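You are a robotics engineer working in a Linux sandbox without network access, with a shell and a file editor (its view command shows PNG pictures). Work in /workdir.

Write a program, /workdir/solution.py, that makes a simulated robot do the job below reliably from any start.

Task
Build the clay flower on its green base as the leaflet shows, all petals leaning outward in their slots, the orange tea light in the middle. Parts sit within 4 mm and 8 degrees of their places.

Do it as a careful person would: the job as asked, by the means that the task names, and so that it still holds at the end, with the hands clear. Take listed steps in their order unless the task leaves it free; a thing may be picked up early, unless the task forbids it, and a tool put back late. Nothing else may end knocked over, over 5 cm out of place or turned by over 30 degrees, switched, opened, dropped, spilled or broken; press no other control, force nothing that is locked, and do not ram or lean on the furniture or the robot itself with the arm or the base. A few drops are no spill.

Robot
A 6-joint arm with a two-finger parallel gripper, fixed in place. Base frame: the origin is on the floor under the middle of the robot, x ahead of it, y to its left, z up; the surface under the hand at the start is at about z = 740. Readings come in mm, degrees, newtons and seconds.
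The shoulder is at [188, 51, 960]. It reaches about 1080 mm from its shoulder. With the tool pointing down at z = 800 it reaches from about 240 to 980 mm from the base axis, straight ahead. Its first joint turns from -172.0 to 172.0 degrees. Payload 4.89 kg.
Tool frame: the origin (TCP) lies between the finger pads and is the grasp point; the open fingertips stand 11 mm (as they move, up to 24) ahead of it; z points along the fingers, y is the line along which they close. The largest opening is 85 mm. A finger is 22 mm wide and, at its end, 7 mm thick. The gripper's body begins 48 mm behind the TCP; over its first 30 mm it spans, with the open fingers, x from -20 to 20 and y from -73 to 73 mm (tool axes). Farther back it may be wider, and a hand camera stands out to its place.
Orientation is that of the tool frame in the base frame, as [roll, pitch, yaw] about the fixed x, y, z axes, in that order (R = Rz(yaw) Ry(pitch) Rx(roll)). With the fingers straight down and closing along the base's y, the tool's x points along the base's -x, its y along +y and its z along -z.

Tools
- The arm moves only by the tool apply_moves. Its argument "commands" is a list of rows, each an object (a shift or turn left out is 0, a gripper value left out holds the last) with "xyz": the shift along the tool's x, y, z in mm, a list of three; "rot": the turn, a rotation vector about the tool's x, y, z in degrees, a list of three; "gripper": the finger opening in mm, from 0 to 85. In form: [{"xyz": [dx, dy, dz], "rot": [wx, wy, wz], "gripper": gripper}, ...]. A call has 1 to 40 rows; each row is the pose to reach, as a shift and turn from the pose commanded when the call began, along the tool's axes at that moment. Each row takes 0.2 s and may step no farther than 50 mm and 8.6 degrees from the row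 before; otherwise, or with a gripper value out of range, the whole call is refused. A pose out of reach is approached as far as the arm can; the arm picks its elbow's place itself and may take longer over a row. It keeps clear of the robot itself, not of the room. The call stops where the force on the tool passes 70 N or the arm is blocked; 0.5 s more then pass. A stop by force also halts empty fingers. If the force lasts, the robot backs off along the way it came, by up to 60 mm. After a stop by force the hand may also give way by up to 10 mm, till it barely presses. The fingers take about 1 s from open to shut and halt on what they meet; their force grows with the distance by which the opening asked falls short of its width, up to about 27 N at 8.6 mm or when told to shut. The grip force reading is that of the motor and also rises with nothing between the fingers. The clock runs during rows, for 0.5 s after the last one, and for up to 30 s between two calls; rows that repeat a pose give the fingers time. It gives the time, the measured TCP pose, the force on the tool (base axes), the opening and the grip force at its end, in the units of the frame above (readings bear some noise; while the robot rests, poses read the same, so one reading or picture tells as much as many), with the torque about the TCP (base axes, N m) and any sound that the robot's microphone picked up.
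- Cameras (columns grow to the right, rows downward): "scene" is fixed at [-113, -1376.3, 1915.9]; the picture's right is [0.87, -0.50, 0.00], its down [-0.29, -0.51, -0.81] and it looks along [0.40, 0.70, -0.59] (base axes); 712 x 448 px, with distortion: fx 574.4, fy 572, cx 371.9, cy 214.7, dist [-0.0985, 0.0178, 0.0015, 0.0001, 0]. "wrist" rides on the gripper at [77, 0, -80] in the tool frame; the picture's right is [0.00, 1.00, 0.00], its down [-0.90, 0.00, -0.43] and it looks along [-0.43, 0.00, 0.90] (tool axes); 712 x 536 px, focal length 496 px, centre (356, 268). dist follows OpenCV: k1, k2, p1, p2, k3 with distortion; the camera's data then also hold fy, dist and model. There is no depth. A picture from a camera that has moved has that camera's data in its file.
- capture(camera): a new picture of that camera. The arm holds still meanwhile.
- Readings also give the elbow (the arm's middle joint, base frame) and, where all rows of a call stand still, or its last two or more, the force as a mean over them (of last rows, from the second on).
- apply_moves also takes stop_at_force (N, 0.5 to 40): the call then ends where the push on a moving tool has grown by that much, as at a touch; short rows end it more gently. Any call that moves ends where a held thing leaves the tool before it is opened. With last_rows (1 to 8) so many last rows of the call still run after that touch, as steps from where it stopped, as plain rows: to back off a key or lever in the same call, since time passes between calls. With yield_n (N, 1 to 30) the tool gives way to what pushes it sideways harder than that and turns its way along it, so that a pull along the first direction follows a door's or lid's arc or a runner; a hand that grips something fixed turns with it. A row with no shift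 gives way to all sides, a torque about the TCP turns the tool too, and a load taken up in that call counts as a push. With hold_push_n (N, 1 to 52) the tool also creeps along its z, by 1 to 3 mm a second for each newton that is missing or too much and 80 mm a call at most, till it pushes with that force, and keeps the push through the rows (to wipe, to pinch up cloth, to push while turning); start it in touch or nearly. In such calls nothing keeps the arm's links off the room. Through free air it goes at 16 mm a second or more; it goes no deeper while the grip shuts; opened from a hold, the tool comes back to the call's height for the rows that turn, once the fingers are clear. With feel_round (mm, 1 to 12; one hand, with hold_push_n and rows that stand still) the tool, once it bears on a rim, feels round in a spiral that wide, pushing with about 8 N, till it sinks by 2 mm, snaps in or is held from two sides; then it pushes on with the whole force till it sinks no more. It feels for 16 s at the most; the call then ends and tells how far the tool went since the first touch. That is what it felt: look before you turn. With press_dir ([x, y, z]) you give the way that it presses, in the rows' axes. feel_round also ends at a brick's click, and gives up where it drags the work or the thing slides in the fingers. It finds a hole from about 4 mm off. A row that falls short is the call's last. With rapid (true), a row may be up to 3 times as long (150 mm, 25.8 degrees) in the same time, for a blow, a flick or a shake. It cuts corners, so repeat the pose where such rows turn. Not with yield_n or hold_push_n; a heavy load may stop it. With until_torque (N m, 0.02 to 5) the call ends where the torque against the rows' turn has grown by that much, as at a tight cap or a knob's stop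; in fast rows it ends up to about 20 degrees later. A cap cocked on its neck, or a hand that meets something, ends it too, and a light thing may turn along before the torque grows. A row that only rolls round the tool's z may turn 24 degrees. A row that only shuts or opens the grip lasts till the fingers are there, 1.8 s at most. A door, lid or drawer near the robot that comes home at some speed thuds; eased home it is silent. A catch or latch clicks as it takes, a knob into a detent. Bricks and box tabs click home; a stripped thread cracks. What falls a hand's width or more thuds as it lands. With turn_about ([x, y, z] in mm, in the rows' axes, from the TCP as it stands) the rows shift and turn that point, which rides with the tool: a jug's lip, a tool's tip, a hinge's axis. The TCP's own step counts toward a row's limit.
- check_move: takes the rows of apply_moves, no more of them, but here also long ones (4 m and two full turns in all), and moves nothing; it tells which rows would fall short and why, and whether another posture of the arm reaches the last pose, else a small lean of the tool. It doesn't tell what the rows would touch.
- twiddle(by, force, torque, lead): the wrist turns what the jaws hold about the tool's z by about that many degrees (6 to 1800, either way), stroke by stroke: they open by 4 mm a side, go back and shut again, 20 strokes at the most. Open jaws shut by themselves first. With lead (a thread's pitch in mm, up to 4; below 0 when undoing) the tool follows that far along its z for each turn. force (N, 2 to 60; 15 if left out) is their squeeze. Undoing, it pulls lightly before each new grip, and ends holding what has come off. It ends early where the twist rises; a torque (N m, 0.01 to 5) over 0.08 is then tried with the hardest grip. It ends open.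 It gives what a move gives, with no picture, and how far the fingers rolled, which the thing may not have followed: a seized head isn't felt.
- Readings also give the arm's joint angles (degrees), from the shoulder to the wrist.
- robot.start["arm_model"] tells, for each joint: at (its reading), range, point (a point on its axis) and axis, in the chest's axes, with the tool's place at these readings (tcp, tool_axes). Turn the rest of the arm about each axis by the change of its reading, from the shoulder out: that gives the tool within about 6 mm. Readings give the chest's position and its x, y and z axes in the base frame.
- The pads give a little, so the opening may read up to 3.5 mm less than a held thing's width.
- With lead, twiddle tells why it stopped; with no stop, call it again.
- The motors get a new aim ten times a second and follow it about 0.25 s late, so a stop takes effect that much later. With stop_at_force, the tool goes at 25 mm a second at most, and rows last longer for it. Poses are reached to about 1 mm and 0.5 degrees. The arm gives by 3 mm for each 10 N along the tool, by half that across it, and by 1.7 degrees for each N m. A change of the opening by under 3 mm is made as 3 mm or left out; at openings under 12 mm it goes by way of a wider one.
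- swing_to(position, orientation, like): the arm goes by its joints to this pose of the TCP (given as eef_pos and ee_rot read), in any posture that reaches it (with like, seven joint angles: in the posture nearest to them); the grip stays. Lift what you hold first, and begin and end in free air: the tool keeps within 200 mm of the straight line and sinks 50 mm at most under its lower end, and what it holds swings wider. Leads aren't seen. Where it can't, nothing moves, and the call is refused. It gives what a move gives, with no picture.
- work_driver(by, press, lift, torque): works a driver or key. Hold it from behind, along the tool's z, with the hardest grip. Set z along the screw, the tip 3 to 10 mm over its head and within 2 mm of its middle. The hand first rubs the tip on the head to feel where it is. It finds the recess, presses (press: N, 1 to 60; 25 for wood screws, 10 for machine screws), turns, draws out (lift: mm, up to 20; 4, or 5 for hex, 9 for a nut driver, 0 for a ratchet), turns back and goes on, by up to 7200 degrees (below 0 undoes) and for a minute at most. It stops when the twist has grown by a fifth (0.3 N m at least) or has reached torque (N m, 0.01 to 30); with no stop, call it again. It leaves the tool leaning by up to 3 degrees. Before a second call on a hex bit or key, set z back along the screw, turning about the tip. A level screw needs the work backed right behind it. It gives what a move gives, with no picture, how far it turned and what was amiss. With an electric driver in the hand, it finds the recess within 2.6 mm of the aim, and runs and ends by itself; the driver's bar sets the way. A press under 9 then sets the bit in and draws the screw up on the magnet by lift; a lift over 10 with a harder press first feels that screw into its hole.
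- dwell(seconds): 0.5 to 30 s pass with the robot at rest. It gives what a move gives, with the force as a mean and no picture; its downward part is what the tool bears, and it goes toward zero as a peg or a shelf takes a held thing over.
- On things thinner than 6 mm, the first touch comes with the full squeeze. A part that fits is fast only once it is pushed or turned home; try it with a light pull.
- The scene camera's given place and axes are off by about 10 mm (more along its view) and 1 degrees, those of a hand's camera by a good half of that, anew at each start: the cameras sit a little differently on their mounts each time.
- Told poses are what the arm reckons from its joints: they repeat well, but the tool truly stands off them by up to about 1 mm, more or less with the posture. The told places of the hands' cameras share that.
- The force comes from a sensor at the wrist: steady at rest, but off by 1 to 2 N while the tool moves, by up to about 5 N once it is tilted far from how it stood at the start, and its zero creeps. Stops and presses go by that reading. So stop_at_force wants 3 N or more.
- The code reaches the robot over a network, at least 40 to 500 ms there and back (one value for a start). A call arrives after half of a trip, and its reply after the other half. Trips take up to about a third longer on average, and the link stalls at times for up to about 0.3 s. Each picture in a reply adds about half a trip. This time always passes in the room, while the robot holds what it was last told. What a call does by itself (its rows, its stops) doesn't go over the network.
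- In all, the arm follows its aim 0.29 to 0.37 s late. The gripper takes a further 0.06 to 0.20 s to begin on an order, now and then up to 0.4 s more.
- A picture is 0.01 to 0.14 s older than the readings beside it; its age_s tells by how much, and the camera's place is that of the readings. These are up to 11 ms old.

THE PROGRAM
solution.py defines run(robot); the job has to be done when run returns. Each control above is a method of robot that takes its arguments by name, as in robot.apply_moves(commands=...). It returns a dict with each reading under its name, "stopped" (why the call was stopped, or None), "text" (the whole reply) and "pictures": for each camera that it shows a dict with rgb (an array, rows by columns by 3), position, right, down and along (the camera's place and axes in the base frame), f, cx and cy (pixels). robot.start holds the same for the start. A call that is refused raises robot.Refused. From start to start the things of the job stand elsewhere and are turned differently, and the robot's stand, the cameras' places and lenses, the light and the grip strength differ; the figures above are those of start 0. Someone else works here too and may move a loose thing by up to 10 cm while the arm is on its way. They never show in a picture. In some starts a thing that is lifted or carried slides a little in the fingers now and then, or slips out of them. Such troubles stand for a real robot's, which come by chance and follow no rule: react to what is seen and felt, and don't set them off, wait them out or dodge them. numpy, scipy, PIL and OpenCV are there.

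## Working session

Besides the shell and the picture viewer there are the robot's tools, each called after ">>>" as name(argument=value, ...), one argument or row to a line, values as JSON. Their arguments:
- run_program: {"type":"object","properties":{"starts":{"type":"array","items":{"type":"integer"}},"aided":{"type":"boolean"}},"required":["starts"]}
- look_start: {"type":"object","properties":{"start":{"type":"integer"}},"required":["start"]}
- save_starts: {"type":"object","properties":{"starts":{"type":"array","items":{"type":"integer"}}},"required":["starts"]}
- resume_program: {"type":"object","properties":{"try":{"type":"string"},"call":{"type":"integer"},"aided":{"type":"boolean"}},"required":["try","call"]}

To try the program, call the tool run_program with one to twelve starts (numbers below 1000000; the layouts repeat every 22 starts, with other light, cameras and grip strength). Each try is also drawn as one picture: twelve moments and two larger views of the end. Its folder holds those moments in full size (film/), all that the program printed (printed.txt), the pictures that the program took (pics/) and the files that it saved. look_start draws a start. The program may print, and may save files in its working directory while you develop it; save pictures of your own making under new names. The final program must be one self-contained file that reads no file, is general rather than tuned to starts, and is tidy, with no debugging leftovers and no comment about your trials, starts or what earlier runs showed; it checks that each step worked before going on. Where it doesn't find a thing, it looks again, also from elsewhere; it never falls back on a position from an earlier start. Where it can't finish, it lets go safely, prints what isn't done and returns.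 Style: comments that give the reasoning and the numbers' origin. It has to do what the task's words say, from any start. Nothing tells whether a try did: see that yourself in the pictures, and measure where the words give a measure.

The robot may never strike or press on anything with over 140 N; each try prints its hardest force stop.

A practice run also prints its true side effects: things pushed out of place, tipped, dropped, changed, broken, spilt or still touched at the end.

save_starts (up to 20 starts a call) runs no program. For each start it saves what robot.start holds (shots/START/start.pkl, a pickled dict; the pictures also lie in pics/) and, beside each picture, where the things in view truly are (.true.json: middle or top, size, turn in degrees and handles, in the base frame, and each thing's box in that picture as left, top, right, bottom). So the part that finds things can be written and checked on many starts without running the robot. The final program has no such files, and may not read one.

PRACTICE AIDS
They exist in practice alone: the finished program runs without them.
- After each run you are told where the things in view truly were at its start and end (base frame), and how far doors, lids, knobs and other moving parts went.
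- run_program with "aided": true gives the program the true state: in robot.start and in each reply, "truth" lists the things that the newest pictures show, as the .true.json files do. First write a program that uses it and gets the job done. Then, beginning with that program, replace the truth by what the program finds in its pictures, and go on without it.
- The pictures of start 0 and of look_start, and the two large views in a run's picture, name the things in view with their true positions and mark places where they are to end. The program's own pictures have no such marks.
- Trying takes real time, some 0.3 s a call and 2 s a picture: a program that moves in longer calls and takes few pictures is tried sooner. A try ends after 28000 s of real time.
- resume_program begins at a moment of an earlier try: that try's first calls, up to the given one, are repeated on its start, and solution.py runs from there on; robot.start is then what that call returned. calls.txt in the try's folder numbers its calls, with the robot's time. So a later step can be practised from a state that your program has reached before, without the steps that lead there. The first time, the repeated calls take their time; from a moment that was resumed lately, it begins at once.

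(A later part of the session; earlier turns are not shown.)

```bash
cd /workdir && cat src/f_space.py src/g_plan.py src/h_hand.py
```

```text
# ---------------------------------------------------------------- free space

class Stuck(Exception):
    """The job can't go on."""


@functools.cache
def hand_skin(opening):
    """Points on the fingers and, 6 mm larger than life, on the rest of the hand."""
    bulk = [disc((44, -72), (51, -100), (51, -190)),  # body and flange
            block((-26, 26), (-79, 79), (-106, -58)),  # linkage
            block((-60, -30), (-24, 24), (-125, -75)),  # plug
            block((30, 102), (-21, 21), (-128, -70))]  # camera
    return np.vstack([skin(finger_pieces(opening), 3), skin(bulk, 6)])


def arm_skin(q):
    """Points on the undersides of balls that hold the wrist's joints and the forearm."""
    elbow, first, middle, _ = arm_frames(q)
    centres = np.vstack([place(first, block((0, 70, 140), (WRIST_ASIDE,), (0,))),
                         place(first, block((0,), (0, 70), (0,))), middle[:3, 3],
                         np.linspace(first[:3, 3], elbow[:3, 3], 6)[1:4]])
    return (centres[:, None] + BALL).reshape(-1, 3)


BALL = disc((68, 0), (59, -34), (34, -59))[::3]


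class Space:
    """A map of heights over the table, in cells of 1 mm.

    The hand only comes to things from straight above, so a pose whose points all lie over the
    map can be reached and left without touching anything.
    """
    REACH = 1400  # the map runs this far each way from the robot

    def __init__(self, world, margin, without=None):
        self.fence = world.fence
        self.heights = np.full((2 * self.REACH, 2 * self.REACH), TABLE, np.float32)
        cv2.circle(self.heights, (self.REACH, self.REACH), 250, TABLE + 70, -1)  # the robot's stand
        for thing in world.things:
            if thing is not without:
                self.cover(place(thing.frame, thing.shape.skin),
                           margin + (8 if thing.shape is LEAFLET else 0))
        for points in world.clutter:
            self.cover(points, margin + 5)

    @classmethod
    def airy(cls, world):
        """The map for fast moves, with room for the flower to have been moved by 100 mm."""
        space = cls(world, 10)
        for base in world.every(BASE):
            top = max(place(thing.frame, thing.shape.corners)[:, 2].max()
                      for thing in [base] + world.flower)
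            rim = np.zeros_like(space.heights)
            cv2.circle(rim, space.cells(base.middle[None])[0, ::-1].tolist(), 200, top - 20, -1)
            np.maximum(space.heights, rim, out=space.heights)
        return space

    def cells(self, points, border=0):
        return np.clip((points[:, :2] + self.REACH + 0.5).astype(int), border,
                       2 * self.REACH - 1 - border)

    def cover(self, points, margin):
        cells = self.cells(points, margin)
        low, high = cells.min(0) - margin, cells.max(0) + margin + 1
        patch = np.zeros(high - low, np.float32)
        np.maximum.at(patch, tuple((cells - low).T), points[:, 2])
        kernel = cv2.getStructuringElement(cv2.MORPH_ELLIPSE, (2 * margin + 1,) * 2)
        window = self.heights[low[0]:high[0], low[1]:high[1]]
        np.maximum(window, cv2.dilate(patch, kernel), out=window)

    def clearance(self, points):
        return (points[:, 2] - self.heights[tuple(self.cells(points).T)]).min()

    def joints(self, tool):
        """The joint angles for a pose that is within reach and within the fence, or None."""
        wrist = place(tool, (0, 0, -HAND))
        return joints_for(tool) if np.all(self.fence @ np.r_[wrist[:2], 1] < 0) else None

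    def room(self, tool, opening, load=None):
        """How far the arm, the hand and its load (points in the tool frame) could sink."""
        q = self.joints(tool)
        if q is None:
            return -np.inf
        points = hand_skin(round(opening))
        points = points if load is None else np.vstack([points, load])
        return min(self.clearance(place(tool, points)), self.clearance(arm_skin(q)))

    def lifted(self, tool, level):
        """A pose raised to a level at least, and drawn in or out as far as the arm needs."""
        raised = shift(z=max(0, level - tool[2, 3])) @ tool
        way = heading(outward(tool[:3, 3]))
        for pull in sorted(range(-250, 150, 5), key=abs):
            if self.joints(shift(*way * pull) @ raised) is not None:
                return shift(*way * pull) @ raised
        return raised

    def route(self, start, joints, goal, bulk):
        """The lowest way up, across and down that passes 40 mm over everything.

        Across, the joints turn evenly, so the hand never winds through the end of their ranges.
        """
        turned = joints_for(goal, slack=2) - joints
        sweep = [arm_frames(joints + turned * share)[3]
                 for share in np.linspace(0, 1, int(abs(turned).max() / 1.5) + 2)[1:-1]]
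        for level in TABLE + np.arange(40, 520, 20):
            across = [self.lifted(tool, level) for tool in [start] + sweep + [goal]]
            if all(self.room(tool, *bulk) > 40 for tool in across[::-1]):
                up, down = ([self.lifted(end, z) for z in np.arange(end[2, 3], level, 15)[1:]]
                            for end in (start, goal))
                return up + across[:1], across[1:], down[::-1] + [goal]
        raise Stuck("there is no free way for the hand")

    def viewpoints(self, target, distance, side, bulk):
        """Two poses with free sight of a target, from some 40 degrees apart if it can be."""
        options = []
        for swing, slant in itertools.product(range(-150, 151, 30), range(-30, 61, 15)):
            tool = view_pose(target, distance, outward(target) + swing, slant)
            sight = place(tool, CAMERA[:3, 3]) - target
            if self.room(tool, *bulk) > 25:
                ray = target + np.linspace(0.2, 1, 40)[:, None] * sight
                hidden = self.clearance(ray) < 0
                options.append((((swing - side) / 100) ** 2 + (slant / 45) ** 2 + 9 * hidden,
                                sight, tool))
        pair = min(itertools.combinations(options, 2), default=options, key=lambda pair: (
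            pair[0][0] + pair[1][0] + (max(0, 40 - angle_between(pair[0][1], pair[1][1])) / 10) ** 2))
        return [tool for _, _, tool in pair]


# ---------------------------------------------------------------- planning grips

# tool is the pose in which the fingers shut, and held the part's pose in the tool frame then.
Grip = collections.namedtuple("Grip", "cost pinch tool held width opening")
LEAST_BITE = 2.5  # mm by which the fingertips must pass the pinched points
GAP = 1.5  # mm kept under the fingertips; the arm is true to about 1 mm
RELEASE = 5  # mm by which the fingers open in the flower, where the next petal stands close
EASY, HARD = 2.2, 4.5  # costs of plans: on a bare table it is 1.5; over HARD the grip is scant
BLIND = 0.9  # the added cost of putting a petal in without seeing its tab


def lean(tool):
    return angle_between(tool[:3, 2], -UP)


def strain(tool):
    """A cost for a pose: the hand is best upright, with the camera on top and facing away."""
    facing = angle_between(-tool[:2, 0], heading(outward(tool[:3, 3]))[:2])
    return (lean(tool) / 65) ** 2 + (facing / 300) ** 2 + 0.4 * max(0, -tool[2, 0])


def blind(shape, held):
    """Whether a petal is held with its blade bent toward the camera, which hides its tab."""
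    return shape in (SMALL, LARGE) and held[0, 1] > 0


def breadth(points):
    """Twice the distance from the hand's middle of the farthest point that faces a pad."""
    return 2 * abs(points[(abs(points[:, 0]) < 12) & (points[:, 2] < 0), 1]).max(initial=0)


def grips(shape, frame, space, pinches):
    """All the ways to take a part as it lies that keep the hand clear of everything else."""
    points = place(frame, shape.skin[::2])
    for pinch, side, tilt in itertools.product(pinches, (1, -1), range(-60, 61, 5)):
        ends = place(frame, [pinch.one, pinch.other])
        width, across = np.linalg.norm(ends[1] - ends[0]), side * unit(ends[1] - ends[0])
        if abs(across[2]) > 0.8:
            continue
        down = unit(across * across[2] - UP)
        tool = pose(np.c_[np.cross(across, down), across, down], ends.mean(0)) @ turn("y", tilt)
        # The pads' lowest corners go under the pinched points, as deep as there is room.
        upward = unit(tool[2, :3] * (1, 0, 1))
        corner = np.array([-11 * np.clip(2.5 * upward[0], -1, 1), 0, fingertip(width)])
        tool = tool @ shift(*-(corner + pinch.bite * upward))
        shut_room = space.room(tool, width)
        if shut_room < GAP + LEAST_BITE - pinch.bite:
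            continue
        for spare in 20, 10:
            opening = min(width + spare, WIDE)
            lack = max(0, GAP - min(shut_room, space.room(tool, opening))) / (upward @ tool[2, :3])
            bite = pinch.bite - lack
            if bite < LEAST_BITE:
                continue
            raised = tool @ shift(*upward * lack)
            # The open fingers must pass the part on their way down, and shut on the right spot.
            local = place(invert(raised @ shift(z=fingertip(width))), points)
            passed = np.vstack([local - tool[2, :3] * height for height in range(0, 60, 6)])
            if (breadth(local) < width + 5 and breadth(passed) < opening - 5
                    and space.joints(raised) is not None):
                cost = pinch.toll + strain(raised) + (lack / 5) ** 2 + 4 / bite ** 2 + 4 / spare
                yield Grip(cost, pinch, raised, invert(raised) @ frame, width, opening)
                break


def ways_down(shape, grip):
    """Attitudes in which a part could be let go on the table, as (cost, attitude, height).

    Where the hand can't lean far enough to lay it down at rest, it is left to tip the last bit.
    """
    tool = shape.rest @ invert(grip.held)
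    axis = unit(np.cross(tool[:3, 2], -UP) + 1e-9)
    for short in np.arange(0, min(lean(tool), 85) + 1, 5):
        attitude = from_step(np.r_[0, 0, 0, axis * short]) @ shape.rest
        released = shape.on_table(attitude) @ invert(grip.held)
        lowest = min(place(released, hand_skin(round(opening)))[:, 2].min()
                     for opening in (grip.width, grip.opening))
        height = max(0, TABLE + GAP - lowest)
        if height < 8 and lean(released) < 63:  # any higher and it would be dropped
            yield (short / 35) ** 2 + height / 5, attitude, height


class Planner:
    """Plans how to handle one part among all the other things."""

    def __init__(self, world, part):
        self.world, self.part, self.shape = world, part, part.shape
        self.tight, self.roomy = (Space(world, margin, without=part) for margin in (2, 5))

    def grips(self, frame, pinches):
        """The grips that can be had, dearer where a finger comes close to another thing."""
        for grip in grips(self.shape, frame, self.tight, pinches):
            cramped = self.roomy.room(grip.tool, grip.opening) < 0
            yield grip._replace(cost=grip.cost + 0.5 * cramped)

    def building(self, frame):
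        """The best way from a pose straight into the flower, as (cost, grip, seat)."""
        best, seats = (np.inf, None, None), self.world.seats(self.shape)
        pinches = [pinch for pinch in self.shape.pinches if pinch.toll == 0]
        for grip in sorted(self.grips(frame, pinches), key=lambda grip: grip.cost):
            for seat in seats:
                tool = seat @ invert(grip.held)
                cost = grip.cost + strain(tool) + BLIND * blind(self.shape, grip.held)
                if cost < best[0] and min(self.tight.room(tool, grip.width + more)
                                          for more in (0, RELEASE)) > 0.5:
                    cost += 0.3 * (self.roomy.room(tool, grip.width) < 0)
                    best = min(best, (cost, grip, seat), key=lambda plan: plan[0])
        return best

    def free_spots(self):
        """Places of bare table well within reach, those near the part and the base first."""
        spots = block(range(-900, 900, 25), range(-900, 900, 25), (TABLE,))
        radius = np.linalg.norm((spots - SHOULDER)[:, :2], axis=1)
        known = np.c_[spots[:, :2], np.ones(len(spots))] @ self.world.tabletop.T < -20
        spots = spots[known.all(1) & (radius > 380) & (radius < 800)]
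        around = disc(*((reach, 0) for reach in range(0, 57, 8)))
        spots = [spot for spot in spots if self.roomy.clearance(spot + around) >= 0]
        ends = self.part.middle, self.world.base.middle
        return sorted(spots, key=lambda spot: np.linalg.norm(spot - ends, axis=1).sum())

    def release(self, grip, attitude, height, spots):
        """A tool pose that lets the part go where it is easy to take for building, or None."""
        best = EASY + BLIND, None
        for count, spot in enumerate(spots[:48:4]):
            turns = [turn("z", angle) for angle in range(0, 360, 30)]
            tools = [self.shape.on_table(yaw @ attitude, spot, height) @ invert(grip.held)
                     for yaw in turns]
            for tool, yaw in sorted(zip(tools, turns), key=lambda pair: strain(pair[0])):
                if min(self.roomy.room(tool @ shift(z=-back), grip.opening) for back in (0, 30)) > 0:
                    cost = self.building(self.shape.on_table(yaw @ self.shape.rest, spot))[0]
                    if cost < EASY:
                        return tool
                    best = min(best, (cost, tool), key=lambda plan: plan[0])
            if count > 0 and best[1] is not None:
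                break
        return best[1]

    def moving(self, used):
        """A grip and a pose to let go in that leave the part lying better, or None.

        A pinch that has been used on this part before, and so didn't help, costs more.
        """
        options = [(grip.cost + used[id(grip.pinch)] + more, grip, attitude, height)
                   for grip in self.grips(self.part.frame, self.shape.pinches)
                   for more, attitude, height in ways_down(self.shape, grip)]
        spots = self.free_spots()
        for _, grip, attitude, height in sorted(options, key=lambda option: option[0])[:10]:
            tool = self.release(grip, attitude, height, spots)
            if tool is not None:
                return grip, tool
        return None

    def dragging(self):
        """Two poses between which shut fingertips drag the part to where it can be gripped."""
        points = place(self.part.frame, self.shape.skin)
        centre = points.mean(0)
        over = points[np.linalg.norm((points - centre)[:, :2], axis=1) < 5]
        top = np.r_[centre[:2], over[:, 2].max()]
        ways = []
        for way in disc((25, 0), (50, 0))[::5]:
            if min(self.tight.clearance(points + way * share) for share in (0.4, 0.7, 1)) > -2:
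                costs = [grip.cost for grip in self.grips(shift(*way) @ self.part.frame,
                                                          self.shape.pinches)]
                ways += [(min(costs) + np.linalg.norm(way) / 100, way)] if costs else []
        # A leaning hand touches with the lower edge of its fingertips.
        tools = [tool_pose(top, azimuth, tilt) @ shift(-11 * (tilt > 0), 0, -fingertip(0))
                 for azimuth in range(0, 360, 15) for tilt in range(0, 60, 10)]
        for _, way in sorted(ways, key=lambda pair: pair[0]):
            for tool in sorted(tools, key=strain):
                if min(self.tight.room(shift(*way * share) @ tool, 0) for share in (0, 0.5, 1)) > 3:
                    return tool, shift(*way) @ tool
        return None


# ---------------------------------------------------------------- moving the hand

def rows_along(start, path):
    """Rows that follow a finely drawn path, each as long as a row may be."""
    rows = [start]
    for here, ahead in zip(path, path[1:] + [None]):
        if ahead is None or len(line(rows[-1], ahead)) > 1:
            rows += line(rows[-1], here)
    return rows[1:]


class Bumped(Exception):
    """The hand has met something unseen on its way."""


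class Dropped(Exception):
    """The part has slipped out of the fingers."""


class Hand:
    """The robot's controls in terms of poses."""

    def __init__(self, robot):
        self.robot, self.reply, self.eye = robot, robot.start, Eye()
        self.load = None  # the part in the fingers, with its pose in the tool frame
        self.asked = WIDE  # the opening that was last asked for

    @property
    def tool(self):
        rotation = Rotation.from_euler("xyz", self.reply["ee_rot"], degrees=True)
        return pose(rotation.as_matrix(), self.reply["eef_pos"])

    @property
    def opening(self):
        return self.reply["gripper_width"]

    @property
    def joints(self):
        return np.delete(self.reply["joint angles"], 2)

    @property
    def force(self):
        return np.array(self.reply["force"])

    @property
    def empty(self):
        """Whether the fingers have got to where they were told, with nothing in their way."""
        return self.opening < self.asked + 2

    @property
    def carried(self):
        """The part in the fingers as it stands in the room, in a list of one or none."""
        return [Thing(self.load.shape, self.tool @ self.load.frame)] if self.load else []

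    @property
    def bulk(self):
        """The opening and the points on the load with which the hand goes about."""
        if self.load:
            return self.opening, place(self.load.frame, self.load.shape.skin[::3])
        return WIDE, None

    def follow(self, poses, opening=None, **options):
        """Runs through poses and rests; tells whether nothing stopped the hand.

        The arm settles up to 2 mm off its aim. Rows are reckoned from where it has settled, so
        each call makes good what the last one missed.
        """
        poses, grip = [self.tool] + poses + poses[-1:], {}
        if opening is not None:
            self.asked = grip["gripper"] = float(np.clip(opening, 0, WIDE))
        for first in range(0, len(poses) - 1, 40):
            steps = [to_step(invert(poses[first]) @ row) for row in poses[first + 1:first + 41]]
            rows = [{"xyz": step[:3].tolist(), "rot": step[3:].tolist(), **grip} for step in steps]
            self.reply = self.robot.apply_moves(commands=rows, **options)
            stopped = self.reply["stopped"] or ""
            if self.load and (self.empty or "left the tool" in stopped):
                self.load = None
                raise Dropped
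            if stopped:
                return False
        return True

    def move(self, goal, step=10.0):
        return self.follow(line(self.tool, goal, step))

    def rise(self, height):
        return self.move(shift(z=height) @ self.tool)

    def feel(self, goal, force, step=3.0):
        """Goes slowly toward a pose; tells whether it touched something on the way.

        A stop takes effect 1.5 rows late, which adds 5 N for each mm of step.
        """
        return not self.follow(line(self.tool, goal, step), stop_at_force=force)

    def grip(self, opening):
        """Sets the fingers; the added rows cover the time that they take to begin."""
        self.follow([self.tool] * 3, opening)

    def let_go(self, opening):
        """Opens the fingers; gives the part as it stood in them."""
        part, self.load = self.carried[0], None
        self.grip(opening)
        return part

    def travel(self, space, goal, opening=WIDE):
        """Goes to a pose over all that is in the way; tells whether the arm got there.

        An empty hand takes its opening on the way.
        """
        up, across, down = space.route(self.tool, self.joints, goal, self.bulk)
        # Each leg is a call of its own, so that the arm cuts no corner.
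        for leg, grip in (up, None), (across, None if self.load else opening), (down, None):
            if max(apart(self.tool, leg[-1])) > 0.5 or grip not in (None, self.asked):
                if not self.follow(rows_along(self.tool, leg), grip):
                    raise Bumped
                if apart(self.tool, leg[-1])[0] > 20:
                    return False
        return True

    def look(self):
        picture = self.robot.capture(camera="wrist")["pictures"]["wrist"]
        return View(picture, self.tool, self.opening, self.eye)
```

```bash
cd /workdir && cat src/i_scout.py src/j_job.py; for f in dev/mk.sh dev/trace.py dev/note.py dev/main.py dev/mkresume.py dev/q10.py dev/rep.py dev/common.py; do echo "--- $f"; cat $f; done
```

```text
# ---------------------------------------------------------------- looking round

def base_in_scene(picture):
    """A rough place of the base: the fattest deep green patch that the scene camera shows."""
    red, blue, _ = colours(picture["rgb"])
    green = (red < np.median(red) - 0.42) & (blue < np.median(blue) - 0.15)  # it has 0.57, 0.37
    depth = cv2.distanceTransform(solid(green).view(np.uint8), cv2.DIST_L2, 5)
    camera = Pinhole(camera_pose(picture), picture["f"], (picture["cx"], picture["cy"]), green.shape)
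    return camera.meet(cv2.minMaxLoc(depth)[3], TABLE + 20)


def polar(azimuth, radius, height=0.0):
    """A place over the table, seen from the arm's first joint."""
    return SHOULDER * (1, 1, 0) + radius * heading(azimuth) + (TABLE + height) * UP


class Scout:
    """Keeps the world up to date by looking."""

    def __init__(self, hand, world):
        self.hand, self.world = hand, world
        self.cells = []  # the middles of the patches of table that one picture covers

    def go(self, goal, opening=WIDE):
        return self.hand.travel(Space.airy(self.world), goal, opening)

    def look_from(self, tools):
        space, views = Space(self.world, 10), []
        tools = [tool for tool in tools if space.room(tool, *self.hand.bulk) > 20]
        while tools:  # the nearest first
            tools.sort(key=lambda tool: -abs(joints_for(tool) - self.hand.joints).max())
            self.go(tools.pop())
            views.append(self.hand.look().without(self.hand.carried))
        return views

    def look_round(self, target, distance, side):
        space = Space(self.world, 10)
        return self.look_from(space.viewpoints(target, distance, side, self.hand.bulk))

    def look_at(self, target, distance, side=0):
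        """Takes two pictures of a place, and enters what they show."""
        views = self.look_round(target, distance, side)
        self.world.update(views, (BOARD,) + PARTS)
        return views

    def find_base(self):
        """Looks where the scene camera shows the base, and else to both sides of the hand."""
        seen = base_in_scene(self.hand.robot.start["pictures"]["scene"])
        spots = [seen] if 350 < np.linalg.norm((seen - SHOULDER)[:2]) < 900 else []
        spots += [polar(outward(self.hand.tool[:3, 3]) + swing, 620) for swing in (0, -40, 40)]
        for spot in spots:
            for view in self.look_from([view_pose(spot, 480, outward(spot), 15)]):
                self.hand.eye.tints = [view.tint()]
                for patch in self.world.patches(BASE, [view], []):
                    score, frame = locate(BASE, [view], patch)
                    if score > POSSIBLE:
                        self.world.things.append(Thing(BASE, frame))
                        return
        raise Stuck("the green base can't be found")

    def calibrate(self):
        """Fits the error of the camera's mount to views of the base from far, near and askew."""
        for _ in range(3):
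            middle, azimuth = self.world.base.middle, outward(self.world.base.middle)
            aside = 110 * heading(azimuth + 90)
            views = self.look_from([
                view_pose(middle + offset, distance, azimuth + swing, slant)
                for offset, distance, swing, slant in [
                    (0, 450, 0, 10), (aside, 330, 0, 10), (-aside, 330, 0, 10),
                    (0, 220, 90, 15), (0, 220, -90, 15), (0, 240, 0, 45)]])
            frame = refine(BASE, self.world.base.frame, views, ON_TABLE, WIDELY, calibrate=True)
            frame = max((frame @ turn("z", angle) for angle in range(0, 72, 6)),
                        key=lambda turned: match(BASE, turned, views))
            frame = refine(BASE, frame, views, ON_TABLE, ROUGH, calibrate=True)
            frame = turned_to_slots(BASE, frame, views)
            self.world.base.frame = refine(BASE, frame, views, ON_TABLE, FINE * 2, calibrate=True)
            if min(match(BASE, self.world.base.frame, [view]) for view in views) > 0.55:
                return
            self.hand.eye.error = np.eye(4)  # the base was moved between the pictures
            self.world.things.remove(self.world.base)
            self.find_base()
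        raise Stuck("the pictures of the base don't agree")

    def survey(self):
        """Finds the base, the leaflet, the parts and whatever else stands among them."""
        self.find_base()
        azimuth, swings = outward(self.world.base.middle), (-32, 0, 32)
        # All these poses are over the height of the leaflet, the tallest thing.
        above = self.look_from([view_pose(polar(azimuth + swing, radius), 520, azimuth + swing, slant)
                                for swing in swings for radius, slant in ((460, 8), (820, 25))])
        ahead = self.look_from([view_pose(polar(azimuth + swing, 960, 120), 590, azimuth + swing, 48)
                                for swing in swings])
        self.hand.eye.tints = [view.tint() for view in above]
        self.world.find_leaflet(ahead + above, self.world.base.middle)
        self.calibrate()
        for view in above + ahead:
            view.aim()
        self.world.find_leaflet(ahead + above, self.world.base.middle)
        self.world.update(above, (BOARD,) + PARTS)
        self.world.find_clutter(above, ahead)
        self.world.mark_out()
        self.cells = [polar(azimuth + swing, radius) for swing in swings for radius in (460, 820)]
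        # The work may reach farther to one side of the base than those pictures do.
        for swing, radius in itertools.product((-64, 64, -96, 96), (460, 820)):
            cell = polar(azimuth + swing, radius)
            if any(np.linalg.norm(thing.middle - cell) < 330 for thing in self.world.things
                   if thing.score > SURE and thing.shape is not LEAFLET):
                self.cells.append(cell)
                self.world.find_clutter(self.look_at(cell, 500), above + ahead)
                self.world.mark_out()

    def search(self, shape, near, side):
        """Looks for a missing part, first round the place where it was last known to be."""
        known = sum(part.score > SURE for part in self.world.every(shape))
        for cell in [near] + sorted(self.cells, key=lambda cell: np.linalg.norm(cell - near)):
            self.look_at(cell, 420, side)
            if sum(part.score > SURE for part in self.world.every(shape)) > known:
                return

    def inspect(self):
        """Measures the flower anew; a part that no views show in its place is loose again."""
        world = self.world
        # The ring is hidden under the other parts, and can't leave its peg without them.
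        doubted = [part for part in world.flower if part.shape is not RING] or world.flower
        found = None
        for distance, side in (280, 0), (420, 60), (280, -60):
            views = self.look_round(world.base.middle + 20 * UP, distance, side)
            if world.fit_flower(views):
                found = views
                NOTE("parts", *["%s %.2f/%.1f/%.0f" % (part.shape.name[:2], world.evidence(part.shape, part.frame, views), *world.debug) for part in doubted])
                doubted = [part for part in doubted
                           if world.evidence(part.shape, part.frame, views) < IN_PLACE]
                if not doubted:
                    return views
                NOTE("ALERT doubt", len(doubted))
        if found is None:
            raise Stuck("the flower can't be found")
        for part in doubted:
            part.seat, part.score = None, POSSIBLE
        return found


# ---------------------------------------------------------------- the job

HOVER = 50  # mm over a part or its seat, from where the last picture is taken
HOME = 4  # mm over its seat within which a part is in; the shallowest socket is 6.5 mm deep
# A part slides in over its chamfers from about 1.3 mm off. Where it doesn't, it is tried round
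# about, first along the seat's y, since that is what the camera tells least well.
ROUND_ABOUT = [[(0, 0), (0, 2), (0, -2)], [(0, 0), (1.7, 0), (-1.7, 0)], [(0, 0), (0, 4), (0, -4)]]


class Builder:
    def __init__(self, robot):
        self.hand, self.world = Hand(robot), World()
        self.scout = Scout(self.hand, self.world)
        self.used = collections.Counter()  # how often each pinch has served for the next part
        self.last_seen = None

    def build(self):
        """Each go brings in a part, moves one, or learns where one is; few parts take three."""
        self.scout.survey()
        self.last_seen = self.world.base.middle
        goes = collections.Counter()
        while self.world.lacking():
            shape, stage = self.world.lacking()[0], len(self.world.flower)
            goes[stage] += 1
            if goes[stage] == 1:
                self.used.clear()
            elif goes[stage] > 14:
                raise Stuck(f"a {shape.name} won't go into its place")
            try:
                self.handle(self.choose(shape, side=(-60, 0, 60)[goes[stage] % 3]))
            except Dropped:
                NOTE("dropped", self.hand.tool[:3, 3])
                self.recover(shape)
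            except Bumped:
                NOTE("bumped", self.hand.tool[:3, 3])
                self.hand.rise(2 * HOVER)
                self.scout.inspect()

    def recover(self, shape):
        """Looks for a part that has slipped out; over the flower it may have fallen into place."""
        world = self.world
        self.last_seen = self.hand.tool[:3, 3] * (1, 1, 0) + TABLE * UP
        self.hand.rise(HOVER)
        if np.linalg.norm(self.last_seen - world.base.middle) < 160:
            views = self.scout.inspect()
            for seat in world.seats(shape):
                if world.evidence(shape, seated(shape, seat), views) > 0.72:
                    world.build_in(shape, seat)
                    return
        self.scout.search(shape, self.last_seen, 0)

    def handle(self, part):
        """Takes a part into the flower, or else to where it is easier to take."""
        planner = Planner(self.world, part)
        cost, grip, seat = planner.building(part.frame)
        if cost > HARD or self.used[id(grip.pinch)] >= 3:
            seat, plan = None, planner.moving(self.used)
            if plan is None:
                return self.drag(part, planner.dragging())
            grip, release = plan
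        self.used[id(grip.pinch)] += 1
        if not self.take(part, grip):
            return
        try:
            if seat is None:
                self.set_down(grip, release)
            else:
                self.build_in(grip, seat)
        finally:
            if self.hand.load:  # whatever went wrong, the place that it came from is free
                self.set_down(grip, grip.tool, anyway=True)
        if seat is not None:
            self.scout.inspect()

    def ease(self, part):
        """A cost for taking a part next; easy ones go first, which makes room for the rest."""
        if np.linalg.norm(part.middle - self.world.base.middle) < 100:
            return -1  # it lies on the flower, and is in the way
        planner = Planner(self.world, part)
        cost = planner.building(part.frame)[0]
        return cost if cost <= HARD else HARD + min(
            (grip.cost for grip in planner.grips(part.frame, part.shape.pinches)), default=np.inf)

    def choose(self, shape, side):
        """A loose part whose pose has just been measured from close by."""
        searches = 0
        for _ in range(12):
            wanted = shape.count - len(self.world.built(shape))
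            likely = sorted(self.world.loose(shape), key=lambda part: -part.score)[:wanted]
            sure = [part for part in likely if part.score > SURE]
            if not sure and (searches == 0 or not likely):
                if searches == 3:
                    break
                self.scout.search(shape, likely[0].middle if likely else self.last_seen,
                                  side + 60 * searches)
                searches += 1
                continue
            chosen = min(sure, key=self.ease) if len(sure) > 1 else likely[0]
            self.last_seen = chosen.middle
            views = self.scout.look_at(chosen.middle, 230, side)
            if chosen in self.world.things and not chosen.shown_by(views, 0.9):
                self.world.things.remove(chosen)  # out of reach, so not a part of this job
            best = max((part.score for part in self.world.loose(shape)), default=0)
            for part in self.world.loose(shape):
                if np.linalg.norm(part.middle - self.last_seen) < 25 and (
                        part.score > SURE or (searches and part.score == best)):
                    return part
        raise Stuck(f"a {shape.name} can't be found")

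    def approach(self, part, tool, opening):
        """Brings the hand over a pose; tells whether the part still lies there."""
        if not self.scout.go(shift(z=HOVER) @ tool, opening):
            return False
        views = [self.hand.look()]
        frame = refine(part.shape, part.frame, views, SHIFTED, EDGES[1:])
        NOTE("before", to_step(invert(part.frame) @ frame)[:3], "%.2f" % match(part.shape, frame, views, False))
        return match(part.shape, frame, views, False) > 0.4  # 0.2 by chance

    def drag(self, part, plan):
        """Draws a part out of a corner under the shut fingertips."""
        if plan is None:
            raise Stuck(f"there is no way to grip a {part.shape.name}")
        hand, (start, end) = self.hand, plan
        if not self.approach(part, start, 0):
            return
        if not hand.feel(shift(z=5) @ start, 4) and hand.feel(shift(z=-6) @ start, 3, step=1):
            way = end[:3, 3] - start[:3, 3]
            NOTE("ALERT drag", way, hand.tool[:3, 3] - start[:3, 3], lean(start))
            hand.follow(line(hand.tool, shift(*way) @ hand.tool, 3), hold_push_n=4,
                        press_dir=(-hand.tool[2, :3]).tolist())
            NOTE("ALERT dragged", hand.tool[:3, 3] - start[:3, 3], hand.force)
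            part.frame = shift(*way) @ part.frame
        hand.rise(HOVER)

    def take(self, part, grip):
        """Picks a part up; tells whether it is in the hand."""
        hand, shape = self.hand, part.shape
        if not self.approach(part, grip.tool, grip.opening):
            return False
        if hand.feel(grip.tool, 5):
            if hand.tool[2, 3] > grip.tool[2, 3] + 3:
                hand.rise(HOVER)
                return False
            hand.rise(GAP)
        hand.grip(grip.width - 12)  # from 8.6 mm short of the width, the squeeze is full
        if hand.empty or abs(hand.opening - grip.width) > 6:
            hand.grip(grip.opening)
            hand.rise(HOVER)
            return False
        hand.load = Thing(shape, invert(hand.tool) @ part.frame)
        self.world.things.remove(part)
        hand.rise(HOVER)
        return True

    def set_down(self, grip, release, anyway=False):
        """Lets the part go on the table, unless it meets something on its way down."""
< truncated lines 301-326 >
...), view.without(hand.carried)
            base = refine(whole, world.base.frame, [view], SHIFTED, EDGES[1:])
            NOTE("there", "%.2f" % match(whole, base, [view], False), to_step(invert(world.base.frame) @ base)[[0, 1, 5]], "blind" * int(blind(shape, held)))
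            if match(whole, base, [view], False) < 0.4 and attempt == 0:
                continue  # the flower seems to have been moved
            target = support.frame @ seat
            if match(whole, base, [view], False) > 0.6 and not blind(shape, held):
                target = base @ invert(world.base.frame) @ target  # the arm errs by up to 1 mm
            goal = target @ invert(held)
            if Space(world, 1).room(goal, hand.opening + RELEASE) < -2.5:
                return  # it has slid so far that the hand would meet the flower
            if self.insert(goal, target, offsets):
                hand.let_go(max(grip.width, hand.opening) + RELEASE)
                world.build_in(shape, support.frame @ seat)
                hand.rise(HOVER + 10)
                return

    def insert(self, goal, target, offsets):
        """Lowers the part by feel; tells whether it went all the way down."""
        hand, free = self.hand, self.hand.force
        if hand.feel(shift(z=20) @ goal, 5):
            hand.rise(HOVER)
            return False
        for x, y in offsets:
            aim = shift(*target[:3, :3] @ (x, y, 0)) @ goal
            hand.move(shift(z=hand.tool[2, 3] - aim[2, 3]) @ aim)
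            for _ in range(3):
                hand.feel(shift(z=-6) @ aim, 7, step=1.2)
                height, sideways = hand.tool[2, 3] - goal[2, 3], (hand.force - free) * (1, 1, 0)
                NOTE("insert", (x, y), place(invert(target), place(hand.tool, hand.load.frame[:3, 3])), target[:3, :3].T @ (hand.force - free))
                if height < 1 or np.linalg.norm(sideways) < 1.5:
                    break
                # It rubs on one side. The arm gives by 0.15 mm/N, and the fingers as much again.
                aim = shift(*0.3 * sideways) @ aim
                hand.move(shift(z=height) @ aim)
            if height < HOME:
                return True
            hand.move(shift(z=18) @ aim)
        hand.rise(HOVER)
        return False


def run(robot):
    builder = Builder(robot)
    try:
        builder.build()
    except Stuck as trouble:
        print("Not done:", trouble)
--- dev/mk.sh
cd /workdir; cat src/*.py dev/trace.py dev/note.py dev/main.py > solution.py
--- dev/trace.py


# ======== development only: records every reply, so that a run can be replayed offline
import pickle, time, traceback
np.set_printoptions(suppress=True, linewidth=170, precision=2)
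_DBG = open('dbg.txt', 'w')
def dbg(*a): print(*a, file=_DBG, flush=True)
class Recorder:
    def __init__(s, robot):
        s.robot, s.start, s.log, s.Refused = robot, robot.start, [], robot.Refused
        s.truth = robot.start.get('truth') or []
    def _do(s, name, kw):
        r = getattr(s.robot, name)(**kw)
        keep = dict(r); keep['pictures'] = {k: dict(v, rgb=cv2.imencode('.png', v['rgb'])[1]) for k, v in r['pictures'].items()}
        s.log.append((name, kw, keep))
        if r.get('truth'): s.truth = r['truth']
        t = r['text']
        if r.get('stopped') and 'as much as was asked' not in r['stopped'] or 'sound' in t.lower() or 'heard' in t or 'out of reach' in t:
            dbg('   #%d' % len(s.log), 'F', r.get('force'), r.get('stopped'), '|', ' '.join(l for l in t.split('\n') if 'sound' in l or 'out of reach' in l)[:200])
        return r
    def apply_moves(s, **kw): return s._do('apply_moves', kw)
    def capture(s, **kw): return s._do('capture', kw)
    def dwell(s, **kw): return s._do('dwell', kw)
    def save(s): pickle.dump((s.start, s.log), open('log.pkl', 'wb'))
--- dev/note.py


def NOTE(kind, *a):
    if kind == 'held':
        shape, new, old, hand, view, score = a
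        c = shape.middle; T = hand.tool
        dbg('   held fit: d', place(new, c) - place(old, c), 'rot', to_step(new @ invert(old))[3:], 'edge %.2f>%.2f score %.2f' % (
            match(shape, T @ old, [view], False), match(shape, T @ new, [view], False), score), 'w', hand.opening)
    else: dbg('  ', kind, *a)
def _wrap(cls, name, say):
    f = getattr(cls, name)
    def g(self, *a, **k):
        r = f(self, *a, **k)
        rec = self.hand.robot
        dbg('#%d t%.0f' % (getattr(rec, 'n', None) or len(rec.log), self.hand.reply['t']), name, say(self, r, *a, **k)); return r
    setattr(cls, name, g)
def _tilt(f): return '%.0f' % angle_between(f[:3, 2], UP)
_wrap(Builder, 'choose', lambda s, r, *a, **k: (r.shape.name, r.middle.round().tolist(), 'tilt', _tilt(r.frame), 'score %.2f' % r.score))
_wrap(Builder, 'take', lambda s, r, part, g, *a: '%s toll %.1f cost %.2f lean %.0f cam %.1f width %.1f/%.1f open %.0f' % (r, g.pinch.toll, g.cost, lean(g.tool), g.tool[2, 0], g.width, s.hand.opening, g.opening))
_wrap(Builder, 'build_in', lambda s, r, *a: 'HOLDING' if s.hand.load else len(s.world.flower))
_wrap(Builder, 'set_down', lambda s, r, g, rel, **k: ('HOLDING' if s.hand.load else s.world.things[-1].middle.round().tolist(), k))
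_wrap(Scout, 'search', lambda s, r, shape, near, *a: (shape.name, near))
_wrap(Scout, 'inspect', lambda s, r: '')
_wrap(Scout, 'survey', lambda s, r: ([len([t for t in s.world.every(k) if t.score > SURE]) for k in (BASE,) + PARTS + (BOARD, LEAFLET)], 'calib', to_step(s.hand.eye.error).round(1).tolist(),
      'unsure', [(t.shape.name, t.middle[:2].round().tolist(), round(float(t.score), 2)) for t in s.world.things if t.score <= SURE]))
_wrap(Builder, 'drag', lambda s, r, *a: '')
STATES = {}
def _state(b):
    w = b.world
    return dict(things=[(t.shape.name, t.frame.copy(), None if t.seat is None else t.seat.copy(), t.score) for t in w.things], clutter=list(w.clutter), tabletop=w.tabletop, fence=w.fence,
                tool=b.hand.tool, joints=b.hand.joints, err=b.hand.eye.error, tints=b.hand.eye.tints, cells=b.scout.cells, asked=b.hand.asked)
def _snap(cls, name):
    f = getattr(cls, name)
    def g(self, *a, **k):
        rec = self.hand.robot; STATES[(name, getattr(rec, 'n', None) or len(rec.log))] = _state(self); return f(self, *a, **k)
    setattr(cls, name, g)
_snap(Builder, 'choose'); _snap(Builder, 'handle')
--- dev/main.py
_run = run
def run(robot):
    rec = Recorder(robot)
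    try: _run(rec)
    except Exception: print(traceback.format_exc()[-600:]); dbg(traceback.format_exc())
    rec.save(); pickle.dump(STATES, open('states.pkl', 'wb'))
--- dev/mkresume.py
"""mkresume.py RUN CALL : a dev build that goes on from a stored state"""
import sys,pickle,os,base64,zlib,numpy as np
run,n=sys.argv[1],int(sys.argv[2])
p=f'/workdir/runs/{run}/states.pkl'
if os.path.exists(p):
    S=pickle.load(open(p,'rb')); k=max((k for k in S if k[1]<=n),key=lambda k:k[1]); print('state',k); D=S[k]
else: D=pickle.load(open(f'/workdir/tmp/w_{run}.pkl','rb'))
os.system('sh /workdir/dev/mk.sh')
open('/workdir/solution.py','a').write("""
import base64, zlib
_D = pickle.loads(zlib.decompress(base64.b64decode(%r)))
def _survey(self):
    w, D = self.world, _D; NAME = {s.name: s for s in PARTS + (BASE, BOARD, LEAFLET)}
    w.clutter, w.tabletop, w.fence = D['clutter'], D['tabletop'], D['fence']
    for n, f, seat, sc in D['things']:
        t = Thing(NAME[n], f, sc); t.seat = seat; w.things.append(t)
    self.hand.eye.error, self.hand.eye.tints = D['err'], D['tints']; self.hand.asked = D.get('asked', 85)
    self.cells = D.get('cells') or [polar(outward(w.base.middle) + s, r) for s in (-32, 0, 32) for r in (460, 820)]
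Scout.survey = _survey
""" % base64.b64encode(zlib.compress(pickle.dumps(D))))
--- dev/q10.py
exec(open('/workdir/dev/q7.py').read().split("if __name__")[0])
def NOTE(*a): print(*a,end=' ')
for run in sys.argv[1:]:
    rec,V=load(run); B0=world_of(rec[0]).base.frame; print(run); rs=None
    for r in rec:
        if r['kind']!='inspect': continue
        w=world_of(r); views=[V[n] for n in r['ns']]
        if len(w.flower)<3: continue
        rs=w.built(RING)[0].seat if rs is None else rs
        for p in w.built(LARGE): p.seat=min([seated(LARGE,s) for s in slot_frames(59,7)],key=lambda s:apart(s,p.seat)[0])
        for p in w.built(SMALL): p.seat=min([seated(SMALL,rs@s) for s in slot_frames(34,0)],key=lambda s:apart(s,p.seat)[0])
        w.built(RING)[0].seat=rs
        w.move(w.base,B0@shift(1,-1)@turn('z',-2)); t=time.time(); print(len(w.flower),end=' '); w.fit_flower(views); print('%.1fs'%(time.time()-t))
--- dev/rep.py
"""compact report of runs: rep.py 018_start3 ..."""
import sys,re,pickle,glob,numpy as np
np.set_printoptions(suppress=True,linewidth=170,precision=1)
runs=[r for a in sys.argv[1:] for r in sorted(glob.glob(f'/workdir/runs/{a}*'))]
for run in runs:
    L=open(run+'/dbg.txt').read().split('\n'); print('==',run.split('/')[-1], L[0][:75] if L else '')
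    tag=''; out=[]
    for l in L:
        nums=lambda s:[float(x) for x in re.findall(r'-?\d+\.?\d*',s)]
        if l.startswith('#'):
            if 'choose' in l: tag=l.split()[0]+' '+l.split("'")[1]
            if 'take False' in l or 'HOLDING' in l or 'anyway' in l or ' search' in l: out.append(l[:110])
            if 'choose' in l and float(l.split('score ')[1][:4])<0.68: out.append(l[:110])
        elif l.startswith('   held'):
            n=nums(l)
            if np.linalg.norm(n[:3])>2.5 or np.linalg.norm(n[3:6])>4 or n[8]<0.7: out.append(tag+l[2:120])
        elif l.startswith('   before'):
            n=nums(l)
            if n[-1]<0.6 or np.linalg.norm(n[:3])>1.5: out.append(tag+l[2:])
        elif l.startswith('   there'):
            if nums(l)[0]<0.45: out.append(tag+l[2:])
        elif l.startswith('   base'):
            n=nums(l)
            if n[3]<0.62 or np.abs(n[:3]).max()>1: out.append(tag+l[2:])
        elif l.startswith('   parts'):
            n=np.array(nums(l)).reshape(-1,3)
            if n[:,0].min()<0.7 or n[:,1].max()>2.5 or n[:,2].max()>5: out.append(tag+' parts worst %.2f %.1f %.0f'%(n[:,0].min(),n[:,1].max(),n[:,2].max()))
        elif l.startswith('   insert'):
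            n=nums(l)
            if n[4]>2.8 or n[0] or n[1]: out.append(tag+l[2:])
        elif l.startswith(('   dropped','   bumped','   #','   ALERT')) or not l.startswith(' ') and l: out.append(tag+' '+l[:150])
    print('\n'.join('  '+o for o in out))
    print('  moves',sum('set_down' in l for l in L),'blind',sum(l.endswith('blind') for l in L),'printed:',open(run+'/printed.txt').read()[:200])
    import moved
    try: print('  moved',moved.moved(run))
    except Exception as e: print(e)
--- dev/common.py
import glob,pickle,time,sys,os
_src=''.join(open(f).read() for f in sorted(glob.glob('/workdir/src/*.py')))
open('/workdir/tmp/all.py','w').write(_src)
exec(compile(_src,'/workdir/tmp/all.py','exec'))
np.set_printoptions(suppress=True,linewidth=170,precision=2)
KIND={'clay flower base':BASE,'clay petal ring':RING,'clay candle seat':SEAT,'orange tea light':LIGHT,'small clay petal':SMALL,'large clay petal':LARGE,'flower leaflet':LEAFLET,'small petal drying board':BOARD,'large petal drying board':BOARD}
def true_pose(t):
    s=KIND[t['name']]; R=turn('z',t['yaw']+(36 if s is RING else 0))@turn('x',-t['tilt'])
    if s is LEAFLET: return s.on_table(turn('z',t['yaw'])@s.rest,np.array(t['centre'])-29*heading(t['yaw']+90))
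    return shift(*(np.array(t['centre'])-place(R,s.middle)))@R
def draw(view,things,scale=1):
    im=view.rgb[:,:,::-1].copy()
    for s,f in things:
        p,n=visible_edges(s,f,view,True)
        for u in view.project(p): im[int(round(u[1])),int(round(u[0]))]=(255,255,0) if s is not SMALL else (255,0,0)
    return im
def sheet(ims,name='tmp/a.png',cols=3,scale=1):
    ims=list(ims)
    while len(ims)%cols: ims.append(ims[0]*0)
    im=np.vstack([np.hstack(ims[i:i+cols]) for i in range(0,len(ims),cols)])
    cv2.imwrite(name,cv2.resize(im,None,fx=scale,fy=scale,interpolation=cv2.INTER_AREA))
PAL={BASE:(0,160,0),RING:(120,255,160),SEAT:(0,255,255),LIGHT:(0,100,255),BOARD:(30,80,140),LARGE:(255,0,255),LEAFLET:(255,120,0),SMALL:(255,255,255)}
def classes(v):
    im=np.zeros_like(v.rgb); im[v.mask('table')]=70
    for s,c in PAL.items(): im[v.mask(s)]=c
    im[~v.clear]=im[~v.clear]//3+np.uint8([0,0,60])
    return im
def load007(s):
    L=pickle.load(open(f'/workdir/runs/007_start{s}/log.pkl','rb')); eye=Eye()
    V=[(l['tag'],View(l['pic'],l['tool'],l['grip'],eye)) for l in L[1:]]
    sv=[v for t,v in V if t=='survey']; eye.tints=[v.tint() for v in sv]
    truth=list(L[0]['start']['truth'])
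    for l in L[1:]:
        for t in l['truth']:
            if t['name'] in KIND and not any(u['name']==t['name'] and np.linalg.norm(np.subtract(u['centre'],t['centre']))<8 for u in truth): truth.append(t)
    return eye,V,sv,truth,L

def topmap(w,truth=()):
    im=np.zeros((1000,1000,3),np.uint8); P=lambda p:(np.clip((500-p[...,1]/2.4).astype(int),0,999),np.clip((870-p[...,0]/1.6).astype(int),0,999))
    P=lambda p:(np.clip((750-p[...,0]/2).astype(int),0,999),np.clip((550-p[...,1]/2).astype(int),0,999))
    for c in w.clutter:
        for dx in (0,2):
            for dy in (0,2): im[P(c+(dx,dy,0))]=np.clip((c[:,2:]-740)*1.5+30,0,255)*[.3,.3,1]
    for t in w.things: im[P(place(t.frame,t.shape.skin))]=np.array(PAL[t.shape])*(1 if t.score>SURE else .4)
    cv2.circle(im,(550,720),40,(99,99,99),1)
    return im[50:900]

def dbg(*a): print(*a)
class Diverged(Exception): pass
class Replay:
    """Feeds a recorded run back; stops where the program asks for something else."""
    Refused=ValueError
    def __init__(s,run,strict=True,until=10**9):
        s.start,s.log=pickle.load(open(f'/workdir/runs/{run}/log.pkl','rb')); s.n=0; s.truth=s.start.get('truth') or []; s.strict=strict; s.until=until
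    def _do(s,name,kw):
        if s.n>=min(len(s.log),s.until) or s.log[s.n][0]!=name: raise Diverged(s.n)
        _,k,r=s.log[s.n]
        if s.strict and name=='apply_moves' and np.abs(np.subtract(k['commands'][-1]['xyz'],kw['commands'][-1]['xyz'])).max()>8: raise Diverged(s.n)
        s.n+=1
        r=dict(r); r['pictures']={c:dict(v,rgb=cv2.imdecode(v['rgb'],1)) for c,v in r['pictures'].items()}
        if r.get('truth'): s.truth=r['truth']
        return r
    def apply_moves(s,**kw): return s._do('apply_moves',kw)
    def capture(s,**kw): return s._do('capture',kw)
def run_views(run,eye=None):
    """All the pictures of a run as views, with call number and truth."""
    start,log=pickle.load(open(f'/workdir/runs/{run}/log.pkl','rb')); eye=eye or Eye(); V=[]; last=start
    for n,(name,kw,r) in enumerate(log,1):
        if name=='capture':
            p=dict(r['pictures']['wrist']); p['rgb']=cv2.imdecode(p['rgb'],1)
            v=View(p,pose(Rotation.from_euler('xyz',last['ee_rot'],degrees=True).as_matrix(),last['eef_pos']),last['gripper_width'],eye); v.n=n; v.truth=r.get('truth'); V.append(v)
        else: last=r
    return start,log,V
```

```bash
cd /workdir && sed -n 150,200p src/j_job.py; for f in dev/q6.py dev/q7.py dev/pics.py dev/moved.py; do echo "--- $f"; cat $f; done; ls tmp | head -50
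```

```text
            hand.rise(HOVER)
            return False
        hand.load = Thing(shape, invert(hand.tool) @ part.frame)
        self.world.things.remove(part)
        hand.rise(HOVER)
        return True

    def set_down(self, grip, release, anyway=False):
        """Lets the part go on the table, unless it meets something on its way down."""
        hand = self.hand
        if not self.scout.go(shift(z=HOVER) @ release) and not anyway:
            return
        hand.feel(shift(z=-0.5) @ release, 4)
        if hand.tool[2, 3] > release[2, 3] + 12 and not anyway:
            return
        self.world.things.append(hand.let_go(grip.opening))
        hand.move(hand.tool @ shift(z=-30))

    def build_in(self, grip, seat):
        """Carries the part over its seat, aims by a last picture, and puts it in."""
        hand, world, shape = self.hand, self.world, self.hand.load.shape
        support = world.built(RING)[0] if shape is SMALL else world.base
        seat = invert(support.frame) @ seat
        for attempt, offsets in enumerate(ROUND_ABOUT):
            if attempt > 0:
                self.scout.inspect()
            if not self.scout.go(shift(z=HOVER) @ support.frame @ seat @ invert(hand.load.frame)):
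                return
            view = hand.look()
            score, held = fit_in_hand(shape, hand.load.frame, view)
            NOTE("held", shape, held, hand.load.frame, hand, view, score)
            if score < 0.4:
                return
            hand.load.frame = held
            whole, view = world.whole(), view.without(hand.carried)
            base = refine(whole, world.base.frame, [view], SHIFTED, EDGES[1:])
            NOTE("there", "%.2f" % match(whole, base, [view], False), to_step(invert(world.base.frame) @ base)[[0, 1, 5]], "blind" * int(blind(shape, held)))
            if match(whole, base, [view], False) < 0.4 and attempt == 0:
                continue  # the flower seems to have been moved
            target = support.frame @ seat
            if match(whole, base, [view], False) > 0.6 and not blind(shape, held):
                target = base @ invert(world.base.frame) @ target  # the arm errs by up to 1 mm
            goal = target @ invert(held)
            if Space(world, 1).room(goal, hand.opening + RELEASE) < -2.5:
                return  # it has slid so far that the hand would meet the flower
            if self.insert(goal, target, offsets):
                hand.let_go(max(grip.width, hand.opening) + RELEASE)
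                world.build_in(shape, support.frame @ seat)
                hand.rise(HOVER + 10)
                return

--- dev/q6.py
"""replay runs, and store the state at each hover and inspection"""
exec(open('/workdir/dev/rp.py').read())
import io,contextlib
REC=[]; B=[]
_i=Builder.__init__
def __i(s,r): _i(s,r); B[:]=[s]
Builder.__init__=__i
def snap(): return [(t.shape.name,t.frame.copy(),None if t.seat is None else t.seat.copy(),t.score) for t in B[0].world.things]
_f=World.fit_flower
def _ff(s,views):
    REC.append(dict(kind='inspect',ns=[v.n for v in VIEWS[-len(views):]],things=snap())); return _f(s,views)
World.fit_flower=_ff
for run in sys.argv[1:]:
    REC.clear()
    with contextlib.redirect_stdout(io.StringIO()): replay(run)
    pickle.dump(dict(rec=REC,err=B[0].hand.eye.error,tints=B[0].hand.eye.tints),open(f'tmp/{run}.pkl','wb'))
--- dev/q7.py
exec(open('/workdir/dev/common.py').read())
NAME={s.name:s for s in PARTS+(BASE,BOARD,LEAFLET)}
def load(run):
    D=pickle.load(open(f'tmp/{run}.pkl','rb')); eye=Eye(); eye.error=D['err']; eye.tints=D['tints']
    _,_,V=run_views(run,eye); return D['rec'],{v.n:v for v in V}
def world_of(r):
    w=World()
    for n,f,seat,sc in r['things']:
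        t=Thing(NAME[n],f,sc); t.seat=seat; w.things.append(t)
    return w
def whole(w): return Shape("flower",BASE.pieces+[place(p.seat,piece) for p in w.flower for piece in p.shape.pieces],period=72)
if __name__=='__main__':
  for run in sys.argv[1:]:
    rec,V=load(run); B0=world_of(rec[0]).base.frame; print(run)
    for r in rec:
        if r['kind']!='inspect': continue
        w=world_of(r); views=[V[n] for n in r['ns']]
        if len(w.flower)<7: continue
        for p in w.built(LARGE):   # undo drift
            p.seat=min([seated(LARGE,s) for s in slot_frames(59,7)],key=lambda s:apart(s,p.seat)[0])
        S=whole(w); t=time.time()
        res=[]
        for d in (np.eye(4),shift(3,-2)@turn('z',2)):
            f=refine(S,B0@d,views,ON_TABLE,EDGES); res+=[to_step(invert(B0)@f)[[0,1,5]],'%.2f'%match(S,f,views,False)]
        print(len(w.flower),*res,'off10 %.2f'%match(S,B0@shift(10),views,False),'%.1fs'%(time.time()-t))
--- dev/pics.py
"""pics.py RUN n1 n2 ... : sheet of the pictures nearest after these call numbers"""
exec(open('/workdir/dev/common.py').read())
_,log,V=run_views(sys.argv[1]); ims=[]
for n in map(int,sys.argv[2:]):
    v=min([v for v in V if v.n>=n] or V[-1:],key=lambda v:v.n); im=v.rgb[:,:,::-1].copy(); cv2.putText(im,str(v.n),(5,25),0,.8,(255,255,255),2); ims.append(im)
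sheet(ims,cols=2 if len(ims)<5 else 3,scale=.9 if len(ims)<5 else .62)
--- dev/moved.py
"""parts whose true place changed while they weren't in the hand"""
import sys,glob,pickle,numpy as np
def moved(run):
    start,log=pickle.load(open(run+'/log.pkl','rb')); known=[]; out=[]; lastgrip=-99; tools=[]
    for n,(name,kw,r) in enumerate([(0,0,start)]+log):
        if name=='apply_moves' and r['gripper_width']<84: tools.append((n,np.array(r['eef_pos'])))
        for t in r.get('truth') or []:
            c=np.array(t['centre'])
            if not any(w in t['name'] for w in ('clay','tea light','board','leaflet')): continue
            if any(k==t['name'] and np.linalg.norm(c-p)<2.5 for k,p,_ in known): continue
            byhand=any(np.linalg.norm(p-c)<55 for m,p in tools if m>n-25)
            near=[(round(float(np.linalg.norm(c-p))),m) for k,p,m in known if k==t['name']]
            if n>60 and not byhand and c[2]<770: out.append((n,t['name'],t['centre'],min(near,default=None)))
            known.append((t['name'],c,n))
    return out
if __name__=='__main__':
    for a in sys.argv[1:]:
        for run in sorted(glob.glob(f'/workdir/runs/{a}*')): print(run.split('/')[-1],moved(run))
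018_start3.pkl
018_start4.pkl
018_start5.pkl
018_start6.pkl
019_start16.pkl
019_start19.pkl
a.png
all.py
b.png
c.png
fit_large.pkl
fit_small.pkl
ins.pkl
l.txt
large.png
s0.pkl
s4.pkl
sheet.py
sheet_scene0.png
sheet_scene1.png
sheet_scene2.png
sheet_scene3.png
sheet_wrist0.png
sheet_wrist1.png
sheet_wrist2.png
sheet_wrist3.png
small.png
w_019_start13.pkl
w_019_start19.pkl
w_019_start7.pkl
world0.pkl
world10.pkl
world12.pkl
world13.pkl
world16.pkl
world19.pkl
world21.pkl
world3.pkl
world7.pkl
```

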